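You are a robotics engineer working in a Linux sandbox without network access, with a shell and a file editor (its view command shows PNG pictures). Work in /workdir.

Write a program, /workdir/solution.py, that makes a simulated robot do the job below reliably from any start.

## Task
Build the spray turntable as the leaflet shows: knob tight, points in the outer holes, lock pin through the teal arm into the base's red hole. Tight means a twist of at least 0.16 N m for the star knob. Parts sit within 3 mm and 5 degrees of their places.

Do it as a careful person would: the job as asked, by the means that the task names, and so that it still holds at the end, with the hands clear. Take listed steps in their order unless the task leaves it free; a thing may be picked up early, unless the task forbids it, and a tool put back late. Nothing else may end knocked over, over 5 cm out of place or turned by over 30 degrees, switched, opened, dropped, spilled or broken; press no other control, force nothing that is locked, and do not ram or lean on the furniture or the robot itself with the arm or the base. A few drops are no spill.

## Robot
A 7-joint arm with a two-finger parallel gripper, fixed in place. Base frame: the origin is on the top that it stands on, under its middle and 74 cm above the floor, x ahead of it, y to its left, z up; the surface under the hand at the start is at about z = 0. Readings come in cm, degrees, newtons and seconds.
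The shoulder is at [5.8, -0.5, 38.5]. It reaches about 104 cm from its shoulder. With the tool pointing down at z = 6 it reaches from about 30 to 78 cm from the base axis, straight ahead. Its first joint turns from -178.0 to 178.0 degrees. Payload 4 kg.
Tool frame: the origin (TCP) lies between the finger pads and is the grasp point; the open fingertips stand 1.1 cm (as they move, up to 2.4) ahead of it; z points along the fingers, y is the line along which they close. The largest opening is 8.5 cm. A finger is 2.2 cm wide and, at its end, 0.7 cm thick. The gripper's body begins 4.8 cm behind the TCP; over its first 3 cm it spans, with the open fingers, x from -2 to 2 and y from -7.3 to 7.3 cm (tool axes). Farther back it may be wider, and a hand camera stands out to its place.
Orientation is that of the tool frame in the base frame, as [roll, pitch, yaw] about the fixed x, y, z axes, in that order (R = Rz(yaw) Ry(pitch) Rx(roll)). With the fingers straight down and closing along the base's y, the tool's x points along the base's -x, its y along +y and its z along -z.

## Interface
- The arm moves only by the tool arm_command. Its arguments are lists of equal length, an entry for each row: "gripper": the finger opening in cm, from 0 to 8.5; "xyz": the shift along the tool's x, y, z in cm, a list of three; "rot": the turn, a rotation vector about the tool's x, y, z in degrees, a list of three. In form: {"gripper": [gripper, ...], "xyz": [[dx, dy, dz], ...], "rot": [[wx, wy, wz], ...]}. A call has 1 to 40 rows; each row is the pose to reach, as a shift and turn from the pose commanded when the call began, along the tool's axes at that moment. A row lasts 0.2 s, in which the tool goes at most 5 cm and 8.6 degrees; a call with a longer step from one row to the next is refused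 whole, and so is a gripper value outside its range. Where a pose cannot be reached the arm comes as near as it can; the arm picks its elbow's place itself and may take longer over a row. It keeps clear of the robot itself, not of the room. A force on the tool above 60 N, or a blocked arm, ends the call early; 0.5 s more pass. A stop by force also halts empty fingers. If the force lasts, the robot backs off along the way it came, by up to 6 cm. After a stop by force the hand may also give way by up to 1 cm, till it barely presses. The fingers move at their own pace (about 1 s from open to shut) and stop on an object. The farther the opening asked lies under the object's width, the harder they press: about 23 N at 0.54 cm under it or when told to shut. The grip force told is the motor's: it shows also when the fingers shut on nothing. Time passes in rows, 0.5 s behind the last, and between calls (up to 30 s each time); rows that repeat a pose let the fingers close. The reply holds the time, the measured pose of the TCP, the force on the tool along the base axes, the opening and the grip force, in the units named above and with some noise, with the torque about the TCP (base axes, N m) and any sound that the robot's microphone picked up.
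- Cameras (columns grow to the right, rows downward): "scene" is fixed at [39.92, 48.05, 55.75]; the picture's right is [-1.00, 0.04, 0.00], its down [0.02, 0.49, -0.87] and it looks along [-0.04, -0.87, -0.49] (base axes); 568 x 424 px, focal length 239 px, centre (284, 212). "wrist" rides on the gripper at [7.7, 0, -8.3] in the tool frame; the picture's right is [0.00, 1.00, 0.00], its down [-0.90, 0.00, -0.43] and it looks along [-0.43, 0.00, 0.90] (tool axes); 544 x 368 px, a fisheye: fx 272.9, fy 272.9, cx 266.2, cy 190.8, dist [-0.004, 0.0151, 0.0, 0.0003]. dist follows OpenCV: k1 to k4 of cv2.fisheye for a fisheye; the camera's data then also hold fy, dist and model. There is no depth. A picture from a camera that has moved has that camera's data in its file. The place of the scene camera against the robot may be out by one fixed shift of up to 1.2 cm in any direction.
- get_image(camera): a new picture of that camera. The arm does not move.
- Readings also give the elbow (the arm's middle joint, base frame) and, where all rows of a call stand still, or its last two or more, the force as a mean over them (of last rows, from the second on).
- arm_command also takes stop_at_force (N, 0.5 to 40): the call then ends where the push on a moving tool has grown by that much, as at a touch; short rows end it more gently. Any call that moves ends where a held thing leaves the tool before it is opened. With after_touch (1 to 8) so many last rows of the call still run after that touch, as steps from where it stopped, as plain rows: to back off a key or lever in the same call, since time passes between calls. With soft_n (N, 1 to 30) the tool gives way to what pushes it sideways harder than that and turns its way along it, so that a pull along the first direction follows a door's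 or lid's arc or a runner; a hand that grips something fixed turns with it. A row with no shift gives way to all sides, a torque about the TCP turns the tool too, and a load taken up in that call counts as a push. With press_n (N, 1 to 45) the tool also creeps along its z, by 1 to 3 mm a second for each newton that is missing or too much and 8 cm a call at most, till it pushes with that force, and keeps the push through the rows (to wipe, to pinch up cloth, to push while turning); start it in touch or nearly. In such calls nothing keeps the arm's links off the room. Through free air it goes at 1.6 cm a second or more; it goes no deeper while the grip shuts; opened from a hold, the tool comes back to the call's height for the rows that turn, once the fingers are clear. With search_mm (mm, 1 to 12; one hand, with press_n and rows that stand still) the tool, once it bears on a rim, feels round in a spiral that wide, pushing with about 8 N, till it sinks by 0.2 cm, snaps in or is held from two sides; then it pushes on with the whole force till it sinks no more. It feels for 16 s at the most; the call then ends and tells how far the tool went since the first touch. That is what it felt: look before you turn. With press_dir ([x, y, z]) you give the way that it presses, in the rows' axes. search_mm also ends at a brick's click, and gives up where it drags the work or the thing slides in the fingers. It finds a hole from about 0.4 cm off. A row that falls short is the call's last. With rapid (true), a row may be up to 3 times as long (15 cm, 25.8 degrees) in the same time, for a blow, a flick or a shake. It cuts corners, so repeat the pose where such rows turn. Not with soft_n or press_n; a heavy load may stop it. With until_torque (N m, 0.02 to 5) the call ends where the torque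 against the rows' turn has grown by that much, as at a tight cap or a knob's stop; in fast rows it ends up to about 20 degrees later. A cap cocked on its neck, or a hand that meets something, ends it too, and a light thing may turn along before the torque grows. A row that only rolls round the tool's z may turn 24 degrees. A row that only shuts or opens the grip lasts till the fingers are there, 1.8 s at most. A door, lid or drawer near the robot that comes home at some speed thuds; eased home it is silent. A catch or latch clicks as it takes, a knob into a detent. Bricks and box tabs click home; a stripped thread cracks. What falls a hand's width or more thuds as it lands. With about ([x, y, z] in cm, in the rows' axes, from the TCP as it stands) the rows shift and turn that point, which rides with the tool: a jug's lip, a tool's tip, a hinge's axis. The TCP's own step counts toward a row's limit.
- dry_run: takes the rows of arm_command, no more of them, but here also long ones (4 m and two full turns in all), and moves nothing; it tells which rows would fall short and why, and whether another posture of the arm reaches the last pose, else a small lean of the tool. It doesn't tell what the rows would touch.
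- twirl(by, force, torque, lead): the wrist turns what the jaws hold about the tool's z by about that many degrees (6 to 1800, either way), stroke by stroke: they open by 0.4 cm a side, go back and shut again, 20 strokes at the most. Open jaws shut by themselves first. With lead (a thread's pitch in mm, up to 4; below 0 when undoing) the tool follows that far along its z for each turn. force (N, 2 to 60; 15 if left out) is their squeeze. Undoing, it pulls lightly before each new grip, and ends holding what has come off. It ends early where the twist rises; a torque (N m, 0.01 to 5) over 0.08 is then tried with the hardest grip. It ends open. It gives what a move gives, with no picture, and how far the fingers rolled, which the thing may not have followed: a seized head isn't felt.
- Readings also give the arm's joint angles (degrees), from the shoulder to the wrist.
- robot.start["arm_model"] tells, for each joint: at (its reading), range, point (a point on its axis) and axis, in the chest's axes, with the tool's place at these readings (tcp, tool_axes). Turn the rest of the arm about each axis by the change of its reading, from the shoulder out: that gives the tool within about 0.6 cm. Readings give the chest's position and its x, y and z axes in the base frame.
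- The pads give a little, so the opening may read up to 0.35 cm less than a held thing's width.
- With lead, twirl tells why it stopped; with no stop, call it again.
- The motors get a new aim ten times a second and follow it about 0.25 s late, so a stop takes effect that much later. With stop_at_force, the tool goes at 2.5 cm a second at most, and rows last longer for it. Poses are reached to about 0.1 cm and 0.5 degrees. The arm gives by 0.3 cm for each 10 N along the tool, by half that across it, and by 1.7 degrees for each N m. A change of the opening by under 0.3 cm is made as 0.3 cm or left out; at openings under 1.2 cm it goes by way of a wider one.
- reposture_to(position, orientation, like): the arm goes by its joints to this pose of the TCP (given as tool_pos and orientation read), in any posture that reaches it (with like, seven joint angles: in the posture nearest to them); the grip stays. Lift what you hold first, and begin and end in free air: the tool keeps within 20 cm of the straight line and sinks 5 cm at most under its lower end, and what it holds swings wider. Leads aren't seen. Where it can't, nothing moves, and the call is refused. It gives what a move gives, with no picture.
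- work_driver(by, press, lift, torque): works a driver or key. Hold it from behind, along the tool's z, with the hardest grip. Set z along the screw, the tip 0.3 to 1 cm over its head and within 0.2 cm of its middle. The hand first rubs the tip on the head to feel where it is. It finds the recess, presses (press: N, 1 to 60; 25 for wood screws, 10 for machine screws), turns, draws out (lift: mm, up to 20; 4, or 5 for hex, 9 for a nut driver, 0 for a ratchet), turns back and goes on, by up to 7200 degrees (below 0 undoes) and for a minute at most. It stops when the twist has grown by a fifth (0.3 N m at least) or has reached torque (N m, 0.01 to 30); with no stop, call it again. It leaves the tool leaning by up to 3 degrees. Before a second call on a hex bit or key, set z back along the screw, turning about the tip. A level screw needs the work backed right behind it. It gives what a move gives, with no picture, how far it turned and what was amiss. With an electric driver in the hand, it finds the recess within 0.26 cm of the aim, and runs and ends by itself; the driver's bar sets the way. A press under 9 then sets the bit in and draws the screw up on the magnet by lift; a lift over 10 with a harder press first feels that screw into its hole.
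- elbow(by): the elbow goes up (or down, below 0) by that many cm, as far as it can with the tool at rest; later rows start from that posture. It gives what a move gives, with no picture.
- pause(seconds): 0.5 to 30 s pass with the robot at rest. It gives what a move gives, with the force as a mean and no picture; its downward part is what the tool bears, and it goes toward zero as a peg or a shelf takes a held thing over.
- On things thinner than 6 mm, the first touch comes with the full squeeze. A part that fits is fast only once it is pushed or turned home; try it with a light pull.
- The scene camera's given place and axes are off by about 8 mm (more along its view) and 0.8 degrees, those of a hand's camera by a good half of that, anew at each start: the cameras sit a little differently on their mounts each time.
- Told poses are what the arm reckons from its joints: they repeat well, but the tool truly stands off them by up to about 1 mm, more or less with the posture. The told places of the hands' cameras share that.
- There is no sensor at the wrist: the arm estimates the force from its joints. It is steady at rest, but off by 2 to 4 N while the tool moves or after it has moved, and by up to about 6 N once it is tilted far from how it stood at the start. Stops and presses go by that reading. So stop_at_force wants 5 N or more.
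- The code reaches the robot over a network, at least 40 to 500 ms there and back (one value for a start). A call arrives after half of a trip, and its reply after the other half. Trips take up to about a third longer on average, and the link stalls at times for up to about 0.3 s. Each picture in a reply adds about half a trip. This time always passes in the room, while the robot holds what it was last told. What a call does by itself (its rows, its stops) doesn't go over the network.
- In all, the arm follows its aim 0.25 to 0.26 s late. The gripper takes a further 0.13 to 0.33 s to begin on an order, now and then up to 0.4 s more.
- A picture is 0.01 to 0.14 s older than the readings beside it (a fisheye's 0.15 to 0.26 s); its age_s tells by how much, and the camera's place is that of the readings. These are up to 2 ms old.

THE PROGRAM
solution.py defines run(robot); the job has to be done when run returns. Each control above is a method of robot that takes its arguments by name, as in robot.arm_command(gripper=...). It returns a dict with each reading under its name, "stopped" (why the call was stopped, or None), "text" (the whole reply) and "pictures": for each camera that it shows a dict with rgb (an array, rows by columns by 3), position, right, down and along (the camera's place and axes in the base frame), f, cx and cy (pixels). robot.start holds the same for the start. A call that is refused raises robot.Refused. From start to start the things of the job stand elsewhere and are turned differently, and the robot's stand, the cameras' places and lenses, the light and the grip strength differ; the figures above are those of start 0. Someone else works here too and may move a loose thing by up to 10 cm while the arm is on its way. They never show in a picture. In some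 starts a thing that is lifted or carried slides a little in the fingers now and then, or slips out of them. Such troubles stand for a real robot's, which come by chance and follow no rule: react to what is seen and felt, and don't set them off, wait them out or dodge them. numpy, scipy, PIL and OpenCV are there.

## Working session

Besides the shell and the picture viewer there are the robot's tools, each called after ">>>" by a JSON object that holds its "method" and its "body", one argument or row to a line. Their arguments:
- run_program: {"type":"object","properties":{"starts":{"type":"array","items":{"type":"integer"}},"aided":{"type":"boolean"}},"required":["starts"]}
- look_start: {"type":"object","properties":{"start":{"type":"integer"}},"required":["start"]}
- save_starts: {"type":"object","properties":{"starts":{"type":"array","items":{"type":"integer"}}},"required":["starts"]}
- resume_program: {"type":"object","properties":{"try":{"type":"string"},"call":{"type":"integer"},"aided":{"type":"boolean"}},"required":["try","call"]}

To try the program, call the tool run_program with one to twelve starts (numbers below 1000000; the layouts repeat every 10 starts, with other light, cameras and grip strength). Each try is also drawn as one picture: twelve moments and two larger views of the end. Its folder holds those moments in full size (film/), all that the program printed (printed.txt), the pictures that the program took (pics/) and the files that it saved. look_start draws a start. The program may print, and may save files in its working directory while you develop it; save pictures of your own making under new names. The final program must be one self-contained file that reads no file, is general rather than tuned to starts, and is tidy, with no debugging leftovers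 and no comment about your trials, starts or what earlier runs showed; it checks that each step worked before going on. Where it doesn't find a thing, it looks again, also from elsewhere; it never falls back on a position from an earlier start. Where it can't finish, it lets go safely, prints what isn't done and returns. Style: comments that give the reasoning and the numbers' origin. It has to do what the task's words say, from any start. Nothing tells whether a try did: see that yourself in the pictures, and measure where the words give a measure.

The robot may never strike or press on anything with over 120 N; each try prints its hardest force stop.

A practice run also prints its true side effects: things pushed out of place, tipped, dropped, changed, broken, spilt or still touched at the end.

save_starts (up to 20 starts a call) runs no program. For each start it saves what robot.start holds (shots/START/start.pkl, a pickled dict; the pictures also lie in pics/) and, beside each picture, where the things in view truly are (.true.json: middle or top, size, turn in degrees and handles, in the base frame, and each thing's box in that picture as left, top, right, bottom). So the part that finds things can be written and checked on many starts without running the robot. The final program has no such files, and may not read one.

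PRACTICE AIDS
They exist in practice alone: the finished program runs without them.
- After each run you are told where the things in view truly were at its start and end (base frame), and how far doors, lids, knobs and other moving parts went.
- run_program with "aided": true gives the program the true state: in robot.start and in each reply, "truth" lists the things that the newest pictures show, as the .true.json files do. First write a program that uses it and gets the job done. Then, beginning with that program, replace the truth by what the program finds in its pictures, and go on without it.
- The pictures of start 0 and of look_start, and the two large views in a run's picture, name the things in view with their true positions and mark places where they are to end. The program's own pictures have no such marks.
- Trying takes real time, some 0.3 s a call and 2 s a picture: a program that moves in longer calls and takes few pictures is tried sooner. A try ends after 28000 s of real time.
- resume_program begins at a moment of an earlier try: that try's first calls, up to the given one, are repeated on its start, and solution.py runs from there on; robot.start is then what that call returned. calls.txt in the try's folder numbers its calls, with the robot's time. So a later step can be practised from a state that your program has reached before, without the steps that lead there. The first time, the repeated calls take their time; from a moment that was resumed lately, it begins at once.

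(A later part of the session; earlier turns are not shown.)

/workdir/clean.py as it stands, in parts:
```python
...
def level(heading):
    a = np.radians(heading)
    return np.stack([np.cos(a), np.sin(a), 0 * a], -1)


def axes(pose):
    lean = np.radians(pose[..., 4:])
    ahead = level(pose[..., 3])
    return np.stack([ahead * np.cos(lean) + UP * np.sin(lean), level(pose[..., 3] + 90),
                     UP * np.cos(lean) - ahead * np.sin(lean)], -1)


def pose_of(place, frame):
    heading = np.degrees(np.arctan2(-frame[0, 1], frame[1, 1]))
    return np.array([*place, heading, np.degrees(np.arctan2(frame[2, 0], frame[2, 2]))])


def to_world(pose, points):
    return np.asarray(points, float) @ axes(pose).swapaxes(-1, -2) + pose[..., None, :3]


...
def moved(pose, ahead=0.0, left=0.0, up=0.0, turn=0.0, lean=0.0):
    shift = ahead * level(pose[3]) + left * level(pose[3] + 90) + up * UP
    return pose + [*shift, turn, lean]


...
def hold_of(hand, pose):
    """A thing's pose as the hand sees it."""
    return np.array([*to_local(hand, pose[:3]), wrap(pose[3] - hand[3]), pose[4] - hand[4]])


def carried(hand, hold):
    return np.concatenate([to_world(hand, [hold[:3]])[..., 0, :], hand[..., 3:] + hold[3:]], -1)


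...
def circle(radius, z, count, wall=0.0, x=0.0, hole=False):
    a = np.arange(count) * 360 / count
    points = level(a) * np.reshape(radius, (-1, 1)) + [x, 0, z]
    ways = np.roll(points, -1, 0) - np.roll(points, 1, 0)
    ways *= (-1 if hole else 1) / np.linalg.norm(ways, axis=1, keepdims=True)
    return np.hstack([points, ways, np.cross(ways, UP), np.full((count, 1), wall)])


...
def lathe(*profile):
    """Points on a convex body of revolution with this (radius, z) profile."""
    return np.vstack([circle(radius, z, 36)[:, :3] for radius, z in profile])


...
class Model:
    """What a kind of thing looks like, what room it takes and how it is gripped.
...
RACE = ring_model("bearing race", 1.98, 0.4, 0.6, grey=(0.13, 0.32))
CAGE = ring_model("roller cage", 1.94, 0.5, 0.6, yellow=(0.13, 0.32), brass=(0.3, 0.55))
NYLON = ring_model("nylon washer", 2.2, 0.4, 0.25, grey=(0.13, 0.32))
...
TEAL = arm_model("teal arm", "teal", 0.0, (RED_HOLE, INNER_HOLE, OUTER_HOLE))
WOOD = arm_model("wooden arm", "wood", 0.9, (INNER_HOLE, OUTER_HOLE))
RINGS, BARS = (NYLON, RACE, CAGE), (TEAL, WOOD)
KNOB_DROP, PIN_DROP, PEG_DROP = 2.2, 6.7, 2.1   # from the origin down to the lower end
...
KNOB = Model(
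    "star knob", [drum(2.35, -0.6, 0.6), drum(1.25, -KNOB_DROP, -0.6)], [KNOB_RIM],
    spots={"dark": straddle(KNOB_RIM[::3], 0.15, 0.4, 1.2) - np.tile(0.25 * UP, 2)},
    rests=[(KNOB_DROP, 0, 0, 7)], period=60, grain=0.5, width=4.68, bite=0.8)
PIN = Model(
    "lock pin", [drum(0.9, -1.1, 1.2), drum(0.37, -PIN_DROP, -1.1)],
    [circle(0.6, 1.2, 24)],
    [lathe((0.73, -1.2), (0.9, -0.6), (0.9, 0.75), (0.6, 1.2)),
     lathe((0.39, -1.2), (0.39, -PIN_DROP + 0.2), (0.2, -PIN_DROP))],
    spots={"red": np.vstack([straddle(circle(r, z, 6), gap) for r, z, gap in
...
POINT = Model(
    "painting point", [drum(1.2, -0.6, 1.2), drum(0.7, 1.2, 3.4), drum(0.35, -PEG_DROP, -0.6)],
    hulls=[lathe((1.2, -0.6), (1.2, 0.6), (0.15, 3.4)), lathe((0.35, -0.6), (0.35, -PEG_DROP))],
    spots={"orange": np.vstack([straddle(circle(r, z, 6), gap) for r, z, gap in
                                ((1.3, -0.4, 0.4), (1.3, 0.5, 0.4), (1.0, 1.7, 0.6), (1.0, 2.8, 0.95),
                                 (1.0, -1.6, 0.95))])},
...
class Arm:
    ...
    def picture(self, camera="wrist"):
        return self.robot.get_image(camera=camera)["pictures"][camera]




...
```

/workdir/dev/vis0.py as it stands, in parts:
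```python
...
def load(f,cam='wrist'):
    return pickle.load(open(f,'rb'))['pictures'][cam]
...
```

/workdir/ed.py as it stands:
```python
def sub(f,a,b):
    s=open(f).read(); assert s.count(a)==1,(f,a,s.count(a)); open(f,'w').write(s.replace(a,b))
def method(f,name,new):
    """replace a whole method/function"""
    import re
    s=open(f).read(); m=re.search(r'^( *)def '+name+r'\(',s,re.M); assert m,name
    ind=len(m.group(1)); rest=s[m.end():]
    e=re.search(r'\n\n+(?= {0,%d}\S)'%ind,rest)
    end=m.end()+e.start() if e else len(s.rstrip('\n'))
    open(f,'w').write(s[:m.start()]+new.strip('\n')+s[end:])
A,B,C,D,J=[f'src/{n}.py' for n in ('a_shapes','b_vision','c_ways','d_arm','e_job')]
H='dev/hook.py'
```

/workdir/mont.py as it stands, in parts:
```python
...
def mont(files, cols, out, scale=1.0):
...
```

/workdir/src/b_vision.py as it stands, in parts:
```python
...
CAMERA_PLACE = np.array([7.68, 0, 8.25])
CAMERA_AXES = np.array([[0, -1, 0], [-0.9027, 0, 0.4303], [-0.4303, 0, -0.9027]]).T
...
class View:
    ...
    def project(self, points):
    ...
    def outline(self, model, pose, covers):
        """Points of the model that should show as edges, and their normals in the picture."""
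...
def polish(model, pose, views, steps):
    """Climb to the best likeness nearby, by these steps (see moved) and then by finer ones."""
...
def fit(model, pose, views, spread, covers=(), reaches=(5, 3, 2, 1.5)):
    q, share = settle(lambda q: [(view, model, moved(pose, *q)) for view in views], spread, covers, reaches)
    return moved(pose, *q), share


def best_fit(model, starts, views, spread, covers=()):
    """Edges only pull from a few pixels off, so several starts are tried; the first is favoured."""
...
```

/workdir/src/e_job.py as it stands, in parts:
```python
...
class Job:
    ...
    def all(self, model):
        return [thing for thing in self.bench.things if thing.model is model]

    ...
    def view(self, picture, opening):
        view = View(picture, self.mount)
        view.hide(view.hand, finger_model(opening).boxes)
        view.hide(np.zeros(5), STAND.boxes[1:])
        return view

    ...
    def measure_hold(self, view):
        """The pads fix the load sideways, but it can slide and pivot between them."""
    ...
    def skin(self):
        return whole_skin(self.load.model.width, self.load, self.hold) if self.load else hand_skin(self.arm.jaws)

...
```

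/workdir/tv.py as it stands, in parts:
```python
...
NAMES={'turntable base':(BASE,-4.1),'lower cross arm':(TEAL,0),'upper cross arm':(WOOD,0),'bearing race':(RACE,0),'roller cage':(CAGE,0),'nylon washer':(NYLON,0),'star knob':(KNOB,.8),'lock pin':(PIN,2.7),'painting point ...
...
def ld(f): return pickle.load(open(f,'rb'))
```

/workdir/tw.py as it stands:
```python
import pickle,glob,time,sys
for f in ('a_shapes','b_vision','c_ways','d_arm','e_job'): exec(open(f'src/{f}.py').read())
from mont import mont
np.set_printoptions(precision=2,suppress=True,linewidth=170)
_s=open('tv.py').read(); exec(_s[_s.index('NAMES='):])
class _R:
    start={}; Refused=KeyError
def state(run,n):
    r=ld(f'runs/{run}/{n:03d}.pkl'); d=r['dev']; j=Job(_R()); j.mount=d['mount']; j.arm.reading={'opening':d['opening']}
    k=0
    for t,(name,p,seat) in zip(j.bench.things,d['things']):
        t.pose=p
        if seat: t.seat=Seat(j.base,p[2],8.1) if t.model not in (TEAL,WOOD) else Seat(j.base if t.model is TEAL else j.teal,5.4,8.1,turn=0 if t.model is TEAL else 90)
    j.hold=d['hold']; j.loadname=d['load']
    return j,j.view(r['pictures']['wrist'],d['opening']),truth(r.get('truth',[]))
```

```bash
cd /workdir; cat mont.py; cat > t78.py <<'E'
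exec(open('tw.py').read())
ims=[]
for run,n,holds in (('033_start219',49,[None,[0,0,-2.36,0,0]]),('033_start219',73,[None,[0,0,-2.36,0,0]]),('033_start218',47,[None]),('033_start220',47,[None])):
    j,v,tr=state(run,n)
    print(j.loadname,j.hold)
    for h in holds:
        h=j.hold if h is None else np.array(h,float)
        p=carried(v.hand,h)
        u,w=v.project(to_world(v.hand,[[0,0,-5]])[0]).astype(int); im=v.picture['rgb'][...,::-1]
        S=5; x0,y0=u-40,max(w-60,0)
        c=cv2.resize(im[y0:y0+130,x0:x0+80],None,fx=S,fy=S,interpolation=cv2.INTER_CUBIC)
        pts,nr=v.outline(PIN,p,())
        for a in v.project(to_world(p,pts)): cv2.circle(c,(int((a[0]-x0+.5)*S),int((a[1]-y0+.5)*S)),1,(0,255,0),-1)
        ims.append(c)
mont(ims,3,'v/crop.png',1)
E
timeout 200 python3 t78.py
```

```text
import sys, cv2, numpy as np
def mont(files, cols, out, scale=1.0):
    ims=[cv2.imread(f) if isinstance(f,str) else f for f in files]
    ims=[cv2.resize(i,None,fx=scale,fy=scale,interpolation=cv2.INTER_CUBIC if scale>1 else cv2.INTER_AREA) for i in ims]
    h=max(i.shape[0] for i in ims); w=max(i.shape[1] for i in ims)
    rows=(len(ims)+cols-1)//cols
    M=np.zeros((rows*h,cols*w,3),np.uint8)
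    for k,i in enumerate(ims):
        r,c=divmod(k,cols); M[r*h:r*h+i.shape[0],c*w:c*w+i.shape[1]]=i
    cv2.imwrite(out,M)
if __name__=='__main__':
    mont(sys.argv[4:],int(sys.argv[2]),sys.argv[1],float(sys.argv[3]))
lock pin [ 0.3   0.06 -1.86 -0.   -6.05]
lock pin [-0.    0.   -2.22 -0.   -0.36]
lock pin [ 0.    0.   -1.42 -0.    0.23]
None [ 0.07 -0.   -1.44  0.    0.33]
```

View /workdir/v/crop.png

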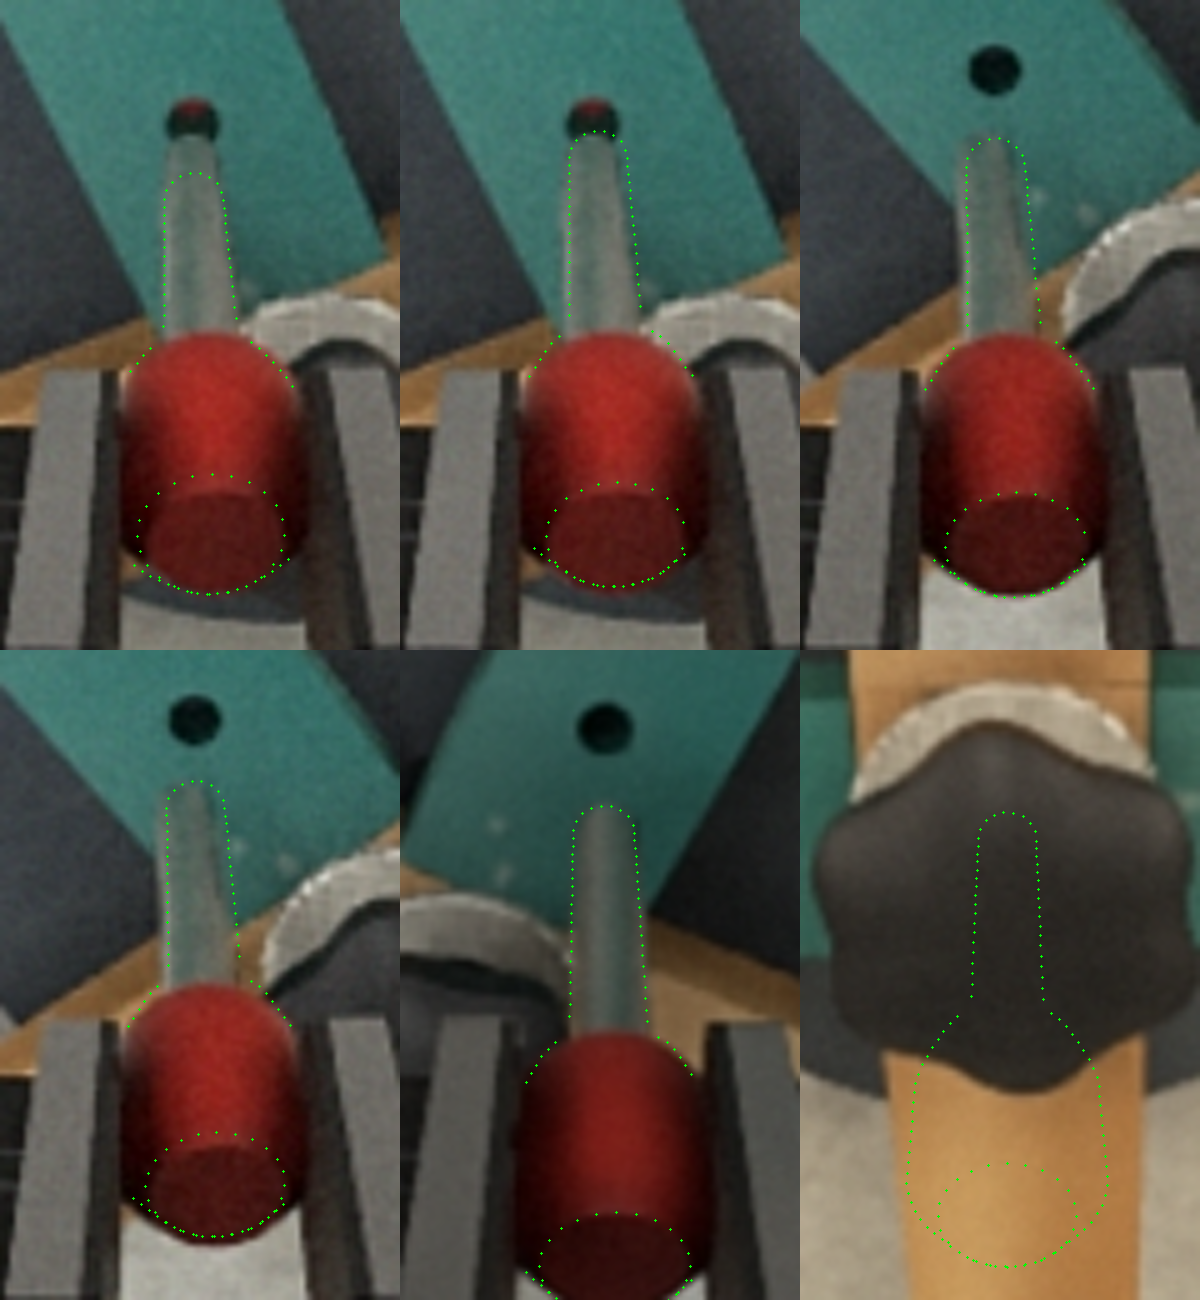

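```bash
cd /workdir; cat tv.py | sed -n '/NAMES=/,$p' | head -30; cat > t79.py <<'E'
# simulated slides: shift the prior up and see whether measure_hold finds the true hold
exec(open('tw.py').read())
import os
from multiprocessing import Pool
M={m.name:m for m in (RACE,CAGE,NYLON,TEAL,WOOD,KNOB,PIN,POINT)}
def cases():
    out=[]
    for d in sorted(glob.glob('runs/033_*')+glob.glob('runs/031_*')):
        prev=None; run=d[5:]
        rs=[ld(f)['dev'] for f in sorted(glob.glob(d+'/*.pkl'))]
        for k,r in enumerate(rs[:-2]):
            if r['load'] and not rs[k-1]['load'] and rs[k+1]['load']:
                out.append((run,k+1,r['load'],r['hold'],rs[k+1]['hold']))
    return out
if not os.path.exists('held.pkl'): pickle.dump(cases(),open('held.pkl','wb'))
C=pickle.load(open('held.pkl','rb'))
names=sys.argv[1].split(','); C=[c for c in C if c[2].split()[-1] in names]
N=int(sys.argv[2]); C=C[::max(len(C)//N,1)]
def one(c):
    run,n,name,grasp,hold=c
    j,v,tr=state(run,n); res=[]
    if np.abs(grasp-hold)[:3].max()>0.25: return None
    for d in (0,0.3,0.6,0.9):
        j.load=j.all(M[name])[0]; j.grasp=hold_of(v.hand,moved(carried(v.hand,grasp),up=d)); j.hold=j.grasp
        s=j.measure_hold(v)
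        low=[[0,0,M[name].skin[:,2].min()]]
        res.append([*(to_world(j.hold,low)-to_world(hold,low))[0],j.hold[4]-hold[4],s])
    return run,n,name,np.array(res)
with Pool(2) as p: R=[r for r in p.map(one,C) if r]
for name in sorted({r[2] for r in R}):
    A=np.array([r[3] for r in R if r[2]==name]); print(name,len(A))
    for k,d in enumerate((0,0.3,0.6,0.9)):
        e=np.hypot(A[:,k,0],A[:,k,1]); print('  ',d,'xy med %.2f max %.2f  >0.1: %d >0.2: %d'%(np.median(e),e.max(),(e>0.1).sum(),(e>0.2).sum()),' z med %.2f max %.2f'%(np.median(A[:,k,2]),np.abs(A[:,k,2]).max()),'lean max %.1f'%np.abs(A[:,k,3]).max(),'share min %.2f med %.2f'%(A[:,k,4].min(),np.median(A[:,k,4])))
E
time timeout 550 python3 t79.py pin,point,race,cage,washer,knob,arm 150
```

```text
NAMES={'turntable base':(BASE,-4.1),'lower cross arm':(TEAL,0),'upper cross arm':(WOOD,0),'bearing race':(RACE,0),'roller cage':(CAGE,0),'nylon washer':(NYLON,0),'star knob':(KNOB,.8),'lock pin':(PIN,2.7),'painting point':(POINT,-.7),'point block':(BLOCK,-1.2),'bearing board':(BOARD,-.8)}
def truth(L):
    T=[]
    for t in L:
        if t['name'] in NAMES:
            m,dz=NAMES[t['name']]; p=np.array([*t['centre'],t['yaw'],0.]); p[2]+=dz
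            if abs(t.get('tilt',0))>40: p[4]=t['tilt']; p[2]-=dz
            if not any(x.model is m and apart(x.pose,p)<.5 for x in T): T.append(Thing(m,p))
    return T
def draw(v,things,covers=(),S=1):
    im=v.picture['rgb'][...,::-1].copy(); im[v.hidden>0]=im[v.hidden>0]*.6+[80,0,0]
    im=cv2.resize(im,None,fx=S,fy=S,interpolation=cv2.INTER_CUBIC)
    for m,p in things:
        P,n=v.outline(m,p,covers)
        for q in (v.project(to_world(p,P))+.5)*S-.5: cv2.circle(im,(int(round(q[0])),int(round(q[1]))),int(S>2),(0,255,0),-1)
    return im
def ld(f): return pickle.load(open(f,'rb'))
bearing race 48
   0 xy med 0.00 max 0.00  >0.1: 0 >0.2: 0  z med 0.00 max 0.00 lean max 0.0 share min 0.65 med 0.77
   0.3 xy med 0.16 max 0.26  >0.1: 46 >0.2: 6  z med 0.19 max 0.27 lean max 3.5 share min 0.58 med 0.78
   0.6 xy med 0.07 max 0.33  >0.1: 17 >0.2: 6  z med 0.01 max 0.35 lean max 5.4 share min 0.70 med 0.80
   0.9 xy med 0.08 max 0.28  >0.1: 19 >0.2: 9  z med 0.05 max 0.31 lean max 5.8 share min 0.63 med 0.79
lock pin 24
   0 xy med 0.00 max 0.00  >0.1: 0 >0.2: 0  z med 0.00 max 0.00 lean max 0.0 share min 0.50 med 0.87
   0.3 xy med 0.10 max 1.05  >0.1: 9 >0.2: 1  z med 0.22 max 0.24 lean max 12.8 share min 0.62 med 0.80
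   0.6 xy med 0.04 max 0.53  >0.1: 4 >0.2: 3  z med 0.10 max 0.55 lean max 4.9 share min 0.43 med 0.87
   0.9 xy med 0.06 max 0.59  >0.1: 7 >0.2: 4  z med 0.14 max 0.94 lean max 6.1 share min 0.45 med 0.82
nylon washer 24
   0 xy med 0.00 max 0.00  >0.1: 0 >0.2: 0  z med 0.00 max 0.00 lean max 0.0 share min 0.74 med 0.83
   0.3 xy med 0.13 max 0.16  >0.1: 22 >0.2: 0  z med 0.18 max 0.21 lean max 2.0 share min 0.70 med 0.78
   0.6 xy med 0.03 max 0.12  >0.1: 1 >0.2: 0  z med -0.04 max 0.15 lean max 1.4 share min 0.73 med 0.84
   0.9 xy med 0.02 max 0.06  >0.1: 0 >0.2: 0  z med -0.03 max 0.07 lean max 0.7 share min 0.73 med 0.83
painting point 92
   0 xy med 0.00 max 0.00  >0.1: 0 >0.2: 0  z med 0.00 max 0.00 lean max 0.0 share min 0.91 med 1.00
   0.3 xy med 0.04 max 0.15  >0.1: 3 >0.2: 0  z med 0.14 max 0.18 lean max 1.9 share min 0.93 med 1.00
   0.6 xy med 0.03 max 0.29  >0.1: 7 >0.2: 1  z med 0.13 max 0.38 lean max 3.3 share min 0.76 med 1.00
   0.9 xy med 0.03 max 0.07  >0.1: 0 >0.2: 0  z med 0.12 max 0.49 lean max 7.3 share min 0.86 med 1.00
roller cage 24
   0 xy med 0.00 max 0.00  >0.1: 0 >0.2: 0  z med 0.00 max 0.00 lean max 0.0 share min 0.65 med 0.86
   0.3 xy med 0.11 max 0.16  >0.1: 14 >0.2: 0  z med 0.17 max 0.31 lean max 2.1 share min 0.57 med 0.82
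   0.6 xy med 0.05 max 0.28  >0.1: 6 >0.2: 3  z med 0.01 max 0.56 lean max 6.6 share min 0.65 med 0.87
   0.9 xy med 0.07 max 0.48  >0.1: 7 >0.2: 4  z med 0.04 max 0.39 lean max 10.7 share min 0.56 med 0.79
star knob 24
   0 xy med 0.00 max 0.00  >0.1: 0 >0.2: 0  z med 0.00 max 0.00 lean max 0.0 share min 0.31 med 1.00
   0.3 xy med 0.16 max 0.18  >0.1: 24 >0.2: 0  z med 0.15 max 0.34 lean max 1.9 share min 0.42 med 0.98
   0.6 xy med 0.04 max 0.30  >0.1: 2 >0.2: 1  z med 0.03 max 0.51 lean max 1.6 share min 0.43 med 1.00
   0.9 xy med 0.06 max 0.64  >0.1: 4 >0.2: 1  z med 0.05 max 0.60 lean max 5.4 share min 0.42 med 0.99
teal arm 23
   0 xy med 0.00 max 0.00  >0.1: 0 >0.2: 0  z med 0.00 max 0.00 lean max 0.0 share min 0.78 med 0.96
   0.3 xy med 0.02 max 0.07  >0.1: 0 >0.2: 0  z med 0.05 max 0.14 lean max 0.7 share min 0.77 med 0.90
   0.6 xy med 0.00 max 0.02  >0.1: 0 >0.2: 0  z med 0.00 max 0.03 lean max 0.1 share min 0.73 med 0.96
   0.9 xy med 0.00 max 0.67  >0.1: 1 >0.2: 1  z med 0.00 max 0.48 lean max 2.4 share min 0.58 med 0.95
wooden arm 25
   0 xy med 0.00 max 0.00  >0.1: 0 >0.2: 0  z med 0.00 max 0.00 lean max 0.0 share min 0.51 med 0.96
   0.3 xy med 0.02 max 0.48  >0.1: 1 >0.2: 1  z med 0.04 max 0.61 lean max 3.9 share min 0.65 med 0.93
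   0.6 xy med 0.00 max 0.48  >0.1: 3 >0.2: 2  z med -0.00 max 0.61 lean max 3.9 share min 0.28 med 0.96
   0.9 xy med 0.04 max 0.70  >0.1: 12 >0.2: 8  z med 0.07 max 0.98 lean max 5.0 share min 0.19 med 0.67
real	0m22.305s
user	0m39.561s
sys	0m2.197s
```

```bash
cd /workdir; cat > t80.py <<'E'
exec(open('tw.py').read())
M={m.name:m for m in (RACE,CAGE,NYLON,TEAL,WOOD,KNOB,PIN,POINT)}
for d in sorted(glob.glob('runs/0[123]*')):
    fs=sorted(glob.glob(d+'/*.pkl')); last=None; prevload=None
    for f in fs:
        try: r=ld(f); dv=r['dev']
        except Exception: break
        if not r.get('truth') or 'wrist' not in r['pictures']: continue
        if dv['load'] and dv['load'] in M and dv['opening']>M[dv['load']].width-0.9:
            m=M[dv['load']]; pic=r['pictures']['wrist']
            told=Rotation.from_matrix(np.array([pic["right"],pic["down"],pic["along"]]).T).as_matrix(); fr=told@CAMERA_AXES.T
            hand=pose_of(pic['position']-fr@CAMERA_PLACE,fr)
            if prevload is None: grasp=dv['hold']; last=np.zeros(3)
            p=carried(hand,grasp)
            c=[t for t in r['truth'] if NAMES.get(t['name'],[0])[0] is m]
            if c:
                t=min(c,key=lambda t:np.linalg.norm(np.array(t['centre'])-p[:3]))
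                e=t['centre']-(p[:3]-NAMES[t['name']][1]*axes(p)[:,2])
                e=np.array([e@level(hand[3]),e@level(hand[3]+90),e[2]])
                if np.linalg.norm(e-last)>0.36 and np.linalg.norm(e)<5:
                    print(f[5:-4],m.name,'grasp',grasp[[0,2,4]],'handlean %.0f'%hand[4],'z %.1f'%p[2],'slide',e,'tilt',t.get('tilt'),'exp %.0f'%p[4],'first' if prevload is None else ''); last=e
        prevload=dv['load']
E
timeout 550 python3 t80.py | cut -c1-170 | head -90
```

```text
013_start33/034 teal arm grasp [ 3.98 -1.55  0.3 ] handlean -0 z 10.3 slide [0.27 0.07 0.96] tilt 3 exp 0 first
014_start42/019 bearing race grasp [-0.04 -1.53 -0.3 ] handlean -0 z 10.2 slide [-0.08 -0.03  0.39] tilt 0 exp -0 first
014_start42/029 wooden arm grasp [ 3.93 -2.07 -5.2 ] handlean 5 z 10.3 slide [-0.27 -0.03 -0.48] tilt 4 exp -0 first
014_start43/040 teal arm grasp [ 4.08 -1.55  0.1 ] handlean -0 z 10.4 slide [ 0.06  0.02 -0.47] tilt 4 exp -0 first
014_start44/036 teal arm grasp [-4.48 -5.24 34.9 ] handlean -38 z 10.8 slide [-0.11  0.06 -0.37] tilt 0 exp -4 
014_start49/037 wooden arm grasp [-3.1  -3.57 24.9 ] handlean -25 z 10.3 slide [ 0.02 -0.09 -0.67] tilt 12 exp -0 first
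014_start49/072 painting point grasp [ 0.11 -1.95 -0.1 ] handlean 0 z 11.6 slide [-0.12 -0.09 -0.44] tilt 0 exp 0 first
015_start51/026 wooden arm grasp [10.07 -3.7  -9.9 ] handlean 10 z 10.4 slide [-0.03 -0.05 -0.94] tilt 5 exp 0 first
015_start51/027 wooden arm grasp [10.07 -3.7  -9.9 ] handlean 10 z 33.2 slide [-0.02 -0.06 -1.6 ] tilt 9 exp 0 
015_start51/029 wooden arm grasp [10.07 -3.7  -9.9 ] handlean 10 z 33.1 slide [-0.16 -0.03 -2.17] tilt 12 exp -0 
015_start51/031 wooden arm grasp [10.07 -3.7  -9.9 ] handlean 10 z 33.1 slide [-0.34 -0.07 -2.55] tilt 14 exp 0 
015_start51/032 wooden arm grasp [10.07 -3.7  -9.9 ] handlean 10 z 33.2 slide [-0.74 -0.01 -3.96] tilt 22 exp 0 
015_start51/036 wooden arm grasp [10.07 -3.7  -9.9 ] handlean 33 z 14.6 slide [ 0.77 -0.06 -4.71] tilt 3 exp 23 
015_start51/038 wooden arm grasp [10.07 -3.7  -9.9 ] handlean 37 z 10.3 slide [ 1.14 -0.   -4.83] tilt 1 exp 27 
015_start51/044 wooden arm grasp [-10.54  -1.6    0.2 ] handlean -1 z 10.5 slide [ 0.26 -0.03 -2.83] tilt 14 exp -1 first
015_start51/045 wooden arm grasp [-10.54  -1.6    0.2 ] handlean -1 z 9.7 slide [ 0.09 -0.04 -2.24] tilt 10 exp -1 
015_start51/046 wooden arm grasp [-10.54  -1.6    0.2 ] handlean -11 z 12.4 slide [-0.09 -0.05 -4.19] tilt 11 exp -10 
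015_start51/047 wooden arm grasp [-10.54  -1.6    0.2 ] handlean -9 z 11.6 slide [ 0.14 -0.03 -4.74] tilt 16 exp -9 
015_start52/048 lock pin grasp [-0.11 -1.39 -5.  ] handlean 4 z 15.1 slide [-0.24 -0.01  0.28] tilt 5 exp -1 
015_start55/011 roller cage grasp [ -0.37  -1.46 -15.1 ] handlean 15 z 10.4 slide [-0.51 -0.    0.38] tilt 5 exp 0 first
015_start59/026 wooden arm grasp [-3.61 -2.88 14.7 ] handlean -15 z 10.5 slide [ 0.05 -0.01 -0.5 ] tilt 7 exp -0 first
017_start51/011 roller cage grasp [-0.25 -1.48 -9.7 ] handlean 10 z 10.4 slide [ 0.01 -0.1  -0.43] tilt 1 exp -0 first
018_start108/042 wooden arm grasp [  3.36  -3.19 -19.9 ] handlean 20 z 10.3 slide [-0.01  0.05 -0.64] tilt 4 exp -0 first
019_start118/026 wooden arm grasp [  3.31  -3.14 -20.1 ] handlean 20 z 10.4 slide [ 0.14  0.09 -0.4 ] tilt 3 exp -0 first
019_start118/036 nylon washer grasp [-0.   -2.07  0.2 ] handlean -0 z 9.6 slide [0.34 0.05 0.46] tilt 11 exp -0 first
022_start61/033 wooden arm grasp [-6.7  -3.03 10.28] handlean -11 z 5.6 slide [ 0.05 -0.08  1.06] tilt 9 exp -0 
022_start61/066 painting point grasp [ 0.09 -1.95  0.  ] handlean 0 z 11.5 slide [-0.14 -0.07 -0.42] tilt 0 exp 0 first
022_start67/066 painting point grasp [ 0.04 -1.97 -0.1 ] handlean 2 z 11.7 slide [ 0.05  0.04 -0.42] tilt 2 exp 2 
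022_start69/027 wooden arm grasp [-3.53 -2.93 15.2 ] handlean -15 z 10.4 slide [-0.03  0.12 -0.41] tilt 6 exp 0 first
022_start69/030 wooden arm grasp [-3.53 -2.93 15.2 ] handlean -30 z 6.5 slide [0.02 0.08 0.17] tilt 15 exp -14 
022_start69/041 wooden arm grasp [-3.53 -2.93 15.2 ] handlean -11 z 4.9 slide [-0.02  0.11  0.62] tilt 3 exp 4 
024_start69/036 wooden arm grasp [-3.42 -3.33 21.41] handlean -19 z 5.5 slide [0.04 0.08 1.08] tilt 12 exp 2 
024_start69/044 wooden arm grasp [-3.42 -3.33 21.41] handlean -8 z 4.6 slide [0.06 0.07 2.03] tilt 13 exp 14 
025_start69/012 wooden arm grasp [-3.42 -3.33 21.41] handlean -19 z 5.2 slide [-0.04  0.14  0.36] tilt 2 exp 2 
025_start69/028 wooden arm grasp [-3.42 -3.33 21.41] handlean -24 z 5.8 slide [0.16 0.09 0.94] tilt 14 exp -3 
025_start69/032 wooden arm grasp [-3.42 -3.33 21.41] handlean -14 z 5.1 slide [0.05 0.04 1.54] tilt 13 exp 8 
025_start69/035 wooden arm grasp [-3.42 -3.33 21.41] handlean -0 z 8.2 slide [-0.3   0.13  1.55] tilt 0 exp 21 
026_start69/008 wooden arm grasp [-3.42 -3.33 21.41] handlean -24 z 5.8 slide [0.07 0.06 0.76] tilt 12 exp -3 
026_start69/049 wooden arm grasp [-3.42 -3.33 21.41] handlean -7 z 9.0 slide [-0.19  0.05  1.02] tilt 2 exp 15 
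027_start69/044 wooden arm grasp [-3.42 -3.33 21.41] handlean -16 z 5.3 slide [-0.09  0.11  0.44] tilt 3 exp 5 
027_start69/072 wooden arm grasp [-3.42 -3.33 21.41] handlean -10 z 5.5 slide [-0.15  0.12  0.88] tilt 4 exp 12 
029_start134/083 lock pin grasp [-0.1  -1.35 -5.  ] handlean 5 z 16.1 slide [-0.37 -0.   -0.04] tilt 4 exp -0 first
031_start200/030 wooden arm grasp [-3.56 -2.84 15.  ] handlean -17 z 5.8 slide [0.05 0.05 0.82] tilt 14 exp -2 
031_start200/034 wooden arm grasp [-3.56 -2.84 15.  ] handlean -7 z 8.9 slide [0.02 0.05 1.5 ] tilt 13 exp 8 
031_start200/036 wooden arm grasp [-3.56 -2.84 15.  ] handlean 6 z 8.3 slide [-0.36 -0.01  1.44] tilt 1 exp 21 
031_start202/050 lock pin grasp [-0.09 -1.43 -4.9 ] handlean 5 z 15.3 slide [-1.54 -0.01  0.92] tilt 41 exp -0 
031_start202/054 lock pin grasp [-0.09 -1.43 -4.9 ] handlean 21 z 16.5 slide [-1.71  0.    0.48] tilt 25 exp 16 
031_start206/033 wooden arm grasp [ 4.02 -1.55  0.1 ] handlean -0 z 10.4 slide [-0.02  0.01 -0.44] tilt 3 exp -0 first
031_start207/055 painting point grasp [  0.03  -2.05 -76.4 ] handlean 76 z 11.6 slide [ 0.05  0.01 -0.36] tilt 0 exp 0 first
031_start208/039 wooden arm grasp [  3.31  -3.18 -19.9 ] handlean 21 z 9.8 slide [-0.11 -0.01  0.72] tilt 12 exp 1 
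031_start209/027 wooden arm grasp [-3.53 -2.88 15.  ] handlean -15 z 10.4 slide [ 0.01 -0.08 -0.61] tilt 5 exp 0 first
032_start202/034 lock pin grasp [-0.07 -1.43 -5.06] handlean 10 z 16.9 slide [-0.4   0.02  0.04] tilt 3 exp 5 
033_start218/021 teal arm grasp [ 3.98 -1.56 -0.2 ] handlean 0 z 10.3 slide [-0.02  0.02 -0.43] tilt 2 exp -0 first
033_start218/027 wooden arm grasp [  3.32  -3.16 -20.2 ] handlean 21 z 10.4 slide [ 0.09 -0.03 -0.52] tilt 1 exp 0 first
033_start219/046 lock pin grasp [-0.02 -1.41  0.1 ] handlean 0 z 16.2 slide [-0.18 -0.03 -1.  ] tilt 1 exp 0 first
033_start219/065 lock pin grasp [-0.02 -1.41  0.1 ] handlean 10 z 33.6 slide [ 0.22  0.09 -0.92] tilt 10 exp 10 
033_start219/072 lock pin grasp [-0.02 -1.41  0.1 ] handlean 0 z 17.1 slide [-0.15  0.03 -0.96] tilt 2 exp 0 
```

```bash
cd /workdir; cp -r src src_033; cat > e1.py <<'E'
from ed import *
method(J,'measure_hold','''    def measure_hold(self, view):
        """The pads fix the load sideways, but it can slide and pivot between them."""
        model, pose = self.load.model, carried(view.hand, self.grasp)
        turn = 1 * (model in BARS)
        near, share = fit(model, pose, [view], (0.15, 0.1, 0.08, turn, 1.5))
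        if share < 0.8:
            # As a rule it slides straight down; any other way has to fit clearly better.
            starts = [moved(pose, up=-0.25 * k) for k in range(1, 6)]
            sunk = best_fit(model, starts, [view], (0.06, 0.1, 0.25, turn, 1.5 + 4 * turn))
            starts = [polish(model, pose, [view], (0.3, 0, 0.3, 0, 5))[1]]
            starts += [moved(pose, ahead, up=up) for ahead, up in ((0.4, 0), (-0.4, 0), (0, -0.4))]
            starts += [carried(moved(view.hand, lean=lean), self.grasp) for lean in (3, -3)]
            swung = best_fit(model, starts, [view], (0.4, 0.1, 0.4, turn, 8))
            slid, slid_share = swung if swung[1] > sunk[1] + 0.12 else sunk
            # Rounded edges leave the distance in doubt, so only a slide across the picture counts.
            shift = view.project(to_world(slid, model.skin)) - view.project(to_world(pose, model.skin))
            if slid_share > share + 0.15 and np.abs(shift).max() > 4:
                near, share, self.grasp = slid, slid_share, hold_of(view.hand, slid)
        self.load.pose, self.hold = near, hold_of(view.hand, near)
        return share
''')
E
python3 e1.py; time timeout 550 python3 t79.py pin,point,race,cage,washer,knob,arm 150
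cat > t81.py <<'E'
exec(open('tw.py').read())
g=np.array([-0.02,0,-1.41,0,0.1])
for n in range(46,83,1):
    j,v,tr=state('033_start219',n)
    j.load=j.all(PIN)[0]; j.grasp=g.copy()
    s=j.measure_hold(v); print(n,'%.2f'%s,j.hold,to_world(j.hold,[[0,0,-6.7]])[0])
E
timeout 200 python3 t81.py
```

```text
bearing race 48
   0 xy med 0.00 max 0.00  >0.1: 0 >0.2: 0  z med 0.00 max 0.00 lean max 0.0 share min 0.65 med 0.77
   0.3 xy med 0.16 max 0.21  >0.1: 42 >0.2: 4  z med 0.20 max 0.27 lean max 3.5 share min 0.58 med 0.77
   0.6 xy med 0.04 max 0.34  >0.1: 6 >0.2: 4  z med 0.04 max 0.42 lean max 3.2 share min 0.65 med 0.78
   0.9 xy med 0.04 max 0.11  >0.1: 3 >0.2: 0  z med 0.03 max 0.24 lean max 2.8 share min 0.67 med 0.80
lock pin 24
   0 xy med 0.00 max 0.43  >0.1: 1 >0.2: 1  z med 0.00 max 0.88 lean max 3.0 share min 0.70 med 0.87
   0.3 xy med 0.10 max 0.42  >0.1: 9 >0.2: 1  z med 0.22 max 0.88 lean max 2.9 share min 0.70 med 0.80
   0.6 xy med 0.01 max 0.42  >0.1: 2 >0.2: 2  z med 0.02 max 0.88 lean max 2.9 share min 0.70 med 0.87
   0.9 xy med 0.01 max 0.44  >0.1: 1 >0.2: 1  z med 0.02 max 0.88 lean max 3.7 share min 0.40 med 0.87
nylon washer 24
   0 xy med 0.00 max 0.00  >0.1: 0 >0.2: 0  z med 0.00 max 0.00 lean max 0.0 share min 0.74 med 0.83
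   0.3 xy med 0.13 max 0.16  >0.1: 23 >0.2: 0  z med 0.19 max 0.22 lean max 2.0 share min 0.70 med 0.76
   0.6 xy med 0.01 max 0.05  >0.1: 0 >0.2: 0  z med 0.02 max 0.06 lean max 0.7 share min 0.72 med 0.83
   0.9 xy med 0.01 max 0.05  >0.1: 0 >0.2: 0  z med 0.01 max 0.07 lean max 0.7 share min 0.73 med 0.83
painting point 92
   0 xy med 0.00 max 0.00  >0.1: 0 >0.2: 0  z med 0.00 max 0.00 lean max 0.0 share min 0.91 med 1.00
   0.3 xy med 0.04 max 0.15  >0.1: 3 >0.2: 0  z med 0.14 max 0.18 lean max 1.9 share min 0.93 med 1.00
   0.6 xy med 0.01 max 0.29  >0.1: 6 >0.2: 1  z med 0.04 max 0.38 lean max 3.3 share min 0.92 med 1.00
   0.9 xy med 0.01 max 0.08  >0.1: 0 >0.2: 0  z med 0.04 max 0.11 lean max 1.1 share min 0.93 med 1.00
roller cage 24
   0 xy med 0.00 max 0.00  >0.1: 0 >0.2: 0  z med 0.00 max 0.00 lean max 0.0 share min 0.65 med 0.86
   0.3 xy med 0.11 max 0.16  >0.1: 15 >0.2: 0  z med 0.18 max 0.31 lean max 2.5 share min 0.57 med 0.81
   0.6 xy med 0.03 max 0.28  >0.1: 4 >0.2: 3  z med 0.02 max 0.56 lean max 2.4 share min 0.65 med 0.87
   0.9 xy med 0.02 max 0.12  >0.1: 1 >0.2: 0  z med 0.01 max 0.13 lean max 1.2 share min 0.76 med 0.87
star knob 24
   0 xy med 0.00 max 0.00  >0.1: 0 >0.2: 0  z med 0.00 max 0.00 lean max 0.0 share min 0.31 med 1.00
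   0.3 xy med 0.16 max 0.18  >0.1: 24 >0.2: 0  z med 0.15 max 0.34 lean max 1.9 share min 0.42 med 0.98
   0.6 xy med 0.02 max 0.30  >0.1: 1 >0.2: 1  z med 0.01 max 0.51 lean max 0.9 share min 0.43 med 1.00
   0.9 xy med 0.02 max 0.04  >0.1: 0 >0.2: 0  z med 0.02 max 0.09 lean max 0.5 share min 0.43 med 1.00
teal arm 23
   0 xy med 0.00 max 0.00  >0.1: 0 >0.2: 0  z med 0.00 max 0.00 lean max 0.0 share min 0.78 med 0.96
   0.3 xy med 0.01 max 0.07  >0.1: 0 >0.2: 0  z med 0.05 max 0.14 lean max 0.7 share min 0.77 med 0.90
   0.6 xy med 0.00 max 0.01  >0.1: 0 >0.2: 0  z med 0.00 max 0.02 lean max 0.1 share min 0.78 med 0.96
   0.9 xy med 0.00 max 0.02  >0.1: 0 >0.2: 0  z med 0.00 max 0.02 lean max 0.1 share min 0.78 med 0.96
wooden arm 25
   0 xy med 0.00 max 0.00  >0.1: 0 >0.2: 0  z med 0.00 max 0.00 lean max 0.0 share min 0.51 med 0.96
   0.3 xy med 0.02 max 0.48  >0.1: 1 >0.2: 1  z med 0.04 max 0.61 lean max 3.9 share min 0.65 med 0.94
   0.6 xy med 0.00 max 0.48  >0.1: 1 >0.2: 1  z med 0.00 max 0.61 lean max 3.9 share min 0.78 med 0.96
   0.9 xy med 0.00 max 0.48  >0.1: 1 >0.2: 1  z med 0.00 max 0.61 lean max 3.9 share min 0.80 med 0.96
46 0.72 [-0.02  0.01 -2.28  0.    0.05] [-0.02  0.01 -8.98]
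47 0.67 [ 0.03  0.02 -2.22 -0.   -0.15] [ 0.02  0.02 -8.92]
48 0.79 [-0.12  0.04 -2.39  0.    0.38] [-0.07  0.04 -9.09]
49 0.76 [-0.12  0.02 -2.4   0.    0.39] [-0.07  0.02 -9.1 ]
50 0.71 [-0.06  0.12 -2.18  0.    0.66] [ 0.02  0.12 -8.88]
51 0.80 [-0.11  0.04 -2.36  0.    0.33] [-0.07  0.04 -9.06]
52 0.75 [-0.08  0.09 -2.2   0.    0.7 ] [ 0.    0.09 -8.9 ]
53 0.71 [-0.06  0.1  -2.21  0.   -0.53] [-0.12  0.1  -8.91]
54 0.81 [-0.11  0.05 -2.37  0.    0.67] [-0.03  0.05 -9.07]
55 0.74 [-0.13 -0.01 -2.38 -0.    0.22] [-0.1  -0.01 -9.08]
56 0.56 [-0.09  0.09 -1.37 -0.    0.44] [-0.04  0.09 -8.07]
57 0.70 [-0.12  0.07 -2.37  0.    0.76] [-0.03  0.07 -9.07]
58 0.73 [-0.12 -0.   -2.37 -0.    0.28] [-0.09 -0.   -9.07]
59 0.73 [-0.11  0.   -2.36  0.    0.42] [-0.06  0.   -9.06]
60 0.78 [-0.11  0.01 -2.34  0.    0.3 ] [-0.07  0.01 -9.04]
61 0.64 [-0.12 -0.01 -2.36  0.    0.08] [-0.11 -0.01 -9.06]
62 0.74 [-0.1  -0.01 -2.33  0.    0.04] [-0.1  -0.01 -9.03]
63 0.59 [-0.17  0.02 -2.43  0.    1.21] [-0.02  0.02 -9.13]
64 0.67 [-0.16  0.05 -2.41  0.    0.44] [-0.11  0.05 -9.11]
65 0.52 [ 0.1   0.17 -1.43  0.    2.52] [ 0.4   0.17 -8.12]
66 0.74 [-0.11 -0.02 -2.35 -0.    0.33] [-0.07 -0.02 -9.05]
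67 0.74 [-0.12 -0.02 -2.36 -0.    0.26] [-0.09 -0.02 -9.06]
68 0.76 [-0.1  -0.02 -2.33 -0.    0.22] [-0.08 -0.02 -9.03]
69 0.75 [-0.01 -0.   -2.24  0.    0.14] [ 0.   -0.   -8.94]
70 0.71 [-0.01 -0.01 -2.23  0.   -0.43] [-0.06 -0.01 -8.93]
71 0.76 [-0.01  0.01 -2.22  0.   -0.22] [-0.04  0.01 -8.92]
72 0.72 [-0.01  0.   -2.22  0.   -0.19] [-0.03  0.   -8.92]
73 0.82 [ 0.47  0.09 -1.7  -0.   -1.88] [ 0.25  0.09 -8.39]
74 0.71 [-0.    0.   -2.21  0.   -0.24] [-0.03  0.   -8.91]
75 0.78 [-0.02  0.01 -2.22 -0.   -0.4 ] [-0.06  0.01 -8.92]
76 0.74 [-0.03 -0.01 -2.23  0.   -0.63] [-0.1  -0.01 -8.93]
77 0.67 [-0.02  0.01 -2.21 -0.   -1.21] [-0.17  0.01 -8.91]
78 0.73 [-0.03  0.01 -2.22  0.   -1.03] [-0.15  0.01 -8.92]
79 0.74 [-0.01 -0.01 -2.21  0.   -0.7 ] [-0.09 -0.01 -8.91]
80 0.75 [-0.02 -0.02 -2.22 -0.   -0.39] [-0.06 -0.02 -8.92]
81 0.74 [-0.02 -0.02 -2.22 -0.   -0.43] [-0.07 -0.02 -8.92]
82 0.73 [-0.01  0.   -2.21 -0.   -0.46] [-0.06  0.   -8.91]
real	0m31.388s
user	0m58.008s
sys	0m1.920s
```

```bash
cd /workdir; cat > t82.py <<'E'
exec(open('tw.py').read())
END=Model("end",PIN.boxes,hulls=[lathe((0.39,-4.2),(0.39,-PIN_DROP+0.2),(0.2,-PIN_DROP))])
C=[c for c in pickle.load(open('held.pkl','rb')) if c[2]=='lock pin']
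C+=[('033_start219',n,0,np.array([-0.02,0,-2.3,0,0.1]),0) for n in range(47,83,3)]
for run,n,name,grasp,hold in C:
    out=[]
    for k in (0,1):
        j,v,tr=state(run,n+k)
        j.load=j.all(PIN)[0]; j.grasp=grasp.copy()
        s=j.measure_hold(v); p,s2=fit(END,j.load.pose,[v],(0,0.15,0,0,0),reaches=(3,2,1.5))
        out.append('%.2f y%.2f | %.2f y%.2f'%(s,j.hold[1],s2,hold_of(v.hand,p)[1]))
    print(run,n,*out,sep='    ')
E
timeout 200 python3 t82.py
```

```text
031_start200    53    0.93 y0.00 | 0.77 y0.03    0.90 y-0.01 | 0.86 y0.00
031_start201    50    0.87 y0.00 | 0.71 y0.01    0.80 y0.01 | 0.59 y0.04
031_start202    48    0.77 y0.00 | 0.48 y-0.07    0.79 y-0.00 | 0.79 y0.06
031_start203    46    0.94 y-0.01 | 0.81 y-0.03    0.89 y-0.01 | 0.81 y-0.03
031_start204    45    0.92 y0.00 | 0.71 y0.00    0.91 y-0.00 | 0.76 y-0.00
031_start205    47    0.96 y-0.01 | 0.72 y-0.00    0.93 y0.00 | 0.75 y0.03
031_start206    51    0.94 y-0.02 | 0.77 y-0.03    0.90 y0.01 | 0.86 y0.01
031_start207    50    0.82 y0.00 | 0.67 y-0.03    0.87 y0.02 | 0.58 y0.04
031_start208    58    0.84 y0.00 | 0.67 y-0.05    0.88 y-0.00 | 0.72 y-0.06
031_start209    47    0.87 y-0.01 | 0.74 y-0.00    0.91 y0.03 | 0.80 y0.04
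031_start211    49    0.95 y-0.00 | 0.83 y0.00    0.85 y0.02 | 0.69 y0.07
031_start217    48    0.82 y0.00 | 0.62 y0.02    0.89 y0.01 | 0.76 y0.02
033_start202    48    0.91 y-0.00 | 0.79 y-0.00    0.92 y0.03 | 0.76 y0.06
033_start212    48    0.78 y-0.02 | 0.65 y-0.09    0.94 y0.00 | 0.79 y-0.04
033_start213    46    0.91 y-0.03 | 0.83 y-0.05    0.91 y0.02 | 0.83 y0.03
033_start214    45    0.79 y-0.04 | 0.86 y-0.08    0.96 y-0.00 | 0.83 y-0.01
033_start215    45    0.85 y-0.02 | 0.79 y-0.07    0.85 y-0.01 | 0.71 y-0.06
033_start216    45    0.79 y0.04 | 0.81 y0.09    0.92 y0.02 | 0.83 y0.04
033_start218    46    0.90 y0.00 | 0.68 y-0.02    0.85 y0.00 | 0.66 y-0.06
033_start219    46    0.70 y0.01 | 0.80 y0.17    0.68 y0.07 | 0.63 y0.13
033_start220    50    0.95 y-0.01 | 0.74 y-0.04    0.94 y0.01 | 0.71 y0.01
033_start221    49    0.71 y0.01 | 0.81 y-0.05    0.71 y0.02 | 0.61 y-0.06
033_start222    49    0.85 y-0.04 | 0.74 y-0.06    0.92 y-0.01 | 0.74 y-0.03
033_start227    50    0.87 y0.02 | 0.68 y0.07    0.84 y0.02 | 0.68 y0.07
033_start219    47    0.69 y0.01 | 0.60 y0.12    0.78 y0.03 | 0.80 y0.09
033_start219    50    0.68 y0.12 | 0.77 y0.17    0.78 y0.04 | 0.77 y0.11
033_start219    53    0.69 y0.11 | 0.71 y0.14    0.78 y0.04 | 0.63 y0.07
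033_start219    56    0.68 y0.06 | 0.77 y0.12    0.71 y0.06 | 0.63 y0.13
033_start219    59    0.73 y0.00 | 0.46 y0.03    0.77 y0.01 | 0.51 y0.03
033_start219    62    0.74 y-0.01 | 0.46 y0.01    0.56 y0.04 | 0.77 y0.23
033_start219    65    0.61 y0.04 | 0.66 y0.21    0.74 y-0.02 | 0.46 y-0.05
033_start219    68    0.74 y-0.02 | 0.43 y-0.03    0.76 y-0.01 | 0.49 y-0.00
033_start219    71    0.73 y0.01 | 0.51 y0.14    0.72 y0.00 | 0.80 y0.20
033_start219    74    0.72 y0.00 | 0.49 y0.05    0.77 y0.00 | 0.34 y0.12
033_start219    77    0.68 y0.01 | 0.35 y0.08    0.74 y0.01 | 0.60 y0.03
033_start219    80    0.71 y-0.02 | 0.40 y-0.01    0.72 y-0.02 | 0.40 y-0.00
```

```bash
cd /workdir; cat mk.sh; awk 'length>118{print FILENAME":"FNR": "length}' src/*.py | wc -l; awk 'length>120{print FILENAME":"FNR": "$0}' src/*.py; python3 -m pyflakes --version 2>&1 | head -1
```

```text
#!/bin/bash
cd /workdir
{ cat src/a_shapes.py; echo; echo; cat src/b_vision.py; echo; echo; cat src/c_ways.py src/d_arm.py src/e_job.py; } | cat -s | python -c "
import sys,re
s=sys.stdin.read()
s=re.sub(r'\n\n(?=(def |class |@functools|# -{20}))', '\n\n\n', s)
s=re.sub(r'(# [^\n]*)\n\n\n(def |class )', r'\1\n\n\2', s)
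sys.stdout.write(s)" > /dev/null
{ cat src/a_shapes.py; echo; echo; cat src/b_vision.py; echo; echo; cat src/c_ways.py src/d_arm.py src/e_job.py; } > clean.py
if [ "$1" = final ]; then cp clean.py solution.py; else cat clean.py dev/hook.py > solution.py; fi
python -c "import ast;ast.parse(open('solution.py').read())" && wc -l solution.py
7
src/c_ways.py:35:     fine = (elbow > 24 - 4 * slack) & (elbow < 142.5 + slack) & (bend < 110 + 2 * slack) & (roll < 150 + 3 * slack) & (swing < 170)
src/c_ways.py:293:         shifts = [(0, 0)] + [length * level(side)[:2] for length in (2, 4, 6, 9, 12, 17, 24) for side in range(0, 360, 30)]
src/e_job.py:198:             starts = starts + [np.append(pose[:3], starts[0][3:]) for pose in found] if self.teal.seat else found + starts
src/e_job.py:210:                 self.teal.pose = fit(TEAL, poses[scores.argmax()], views, (0.1, 0.1, 0, 3, 0), self.covers(self.teal))[0]
python3.13: No module named pyflakes
```

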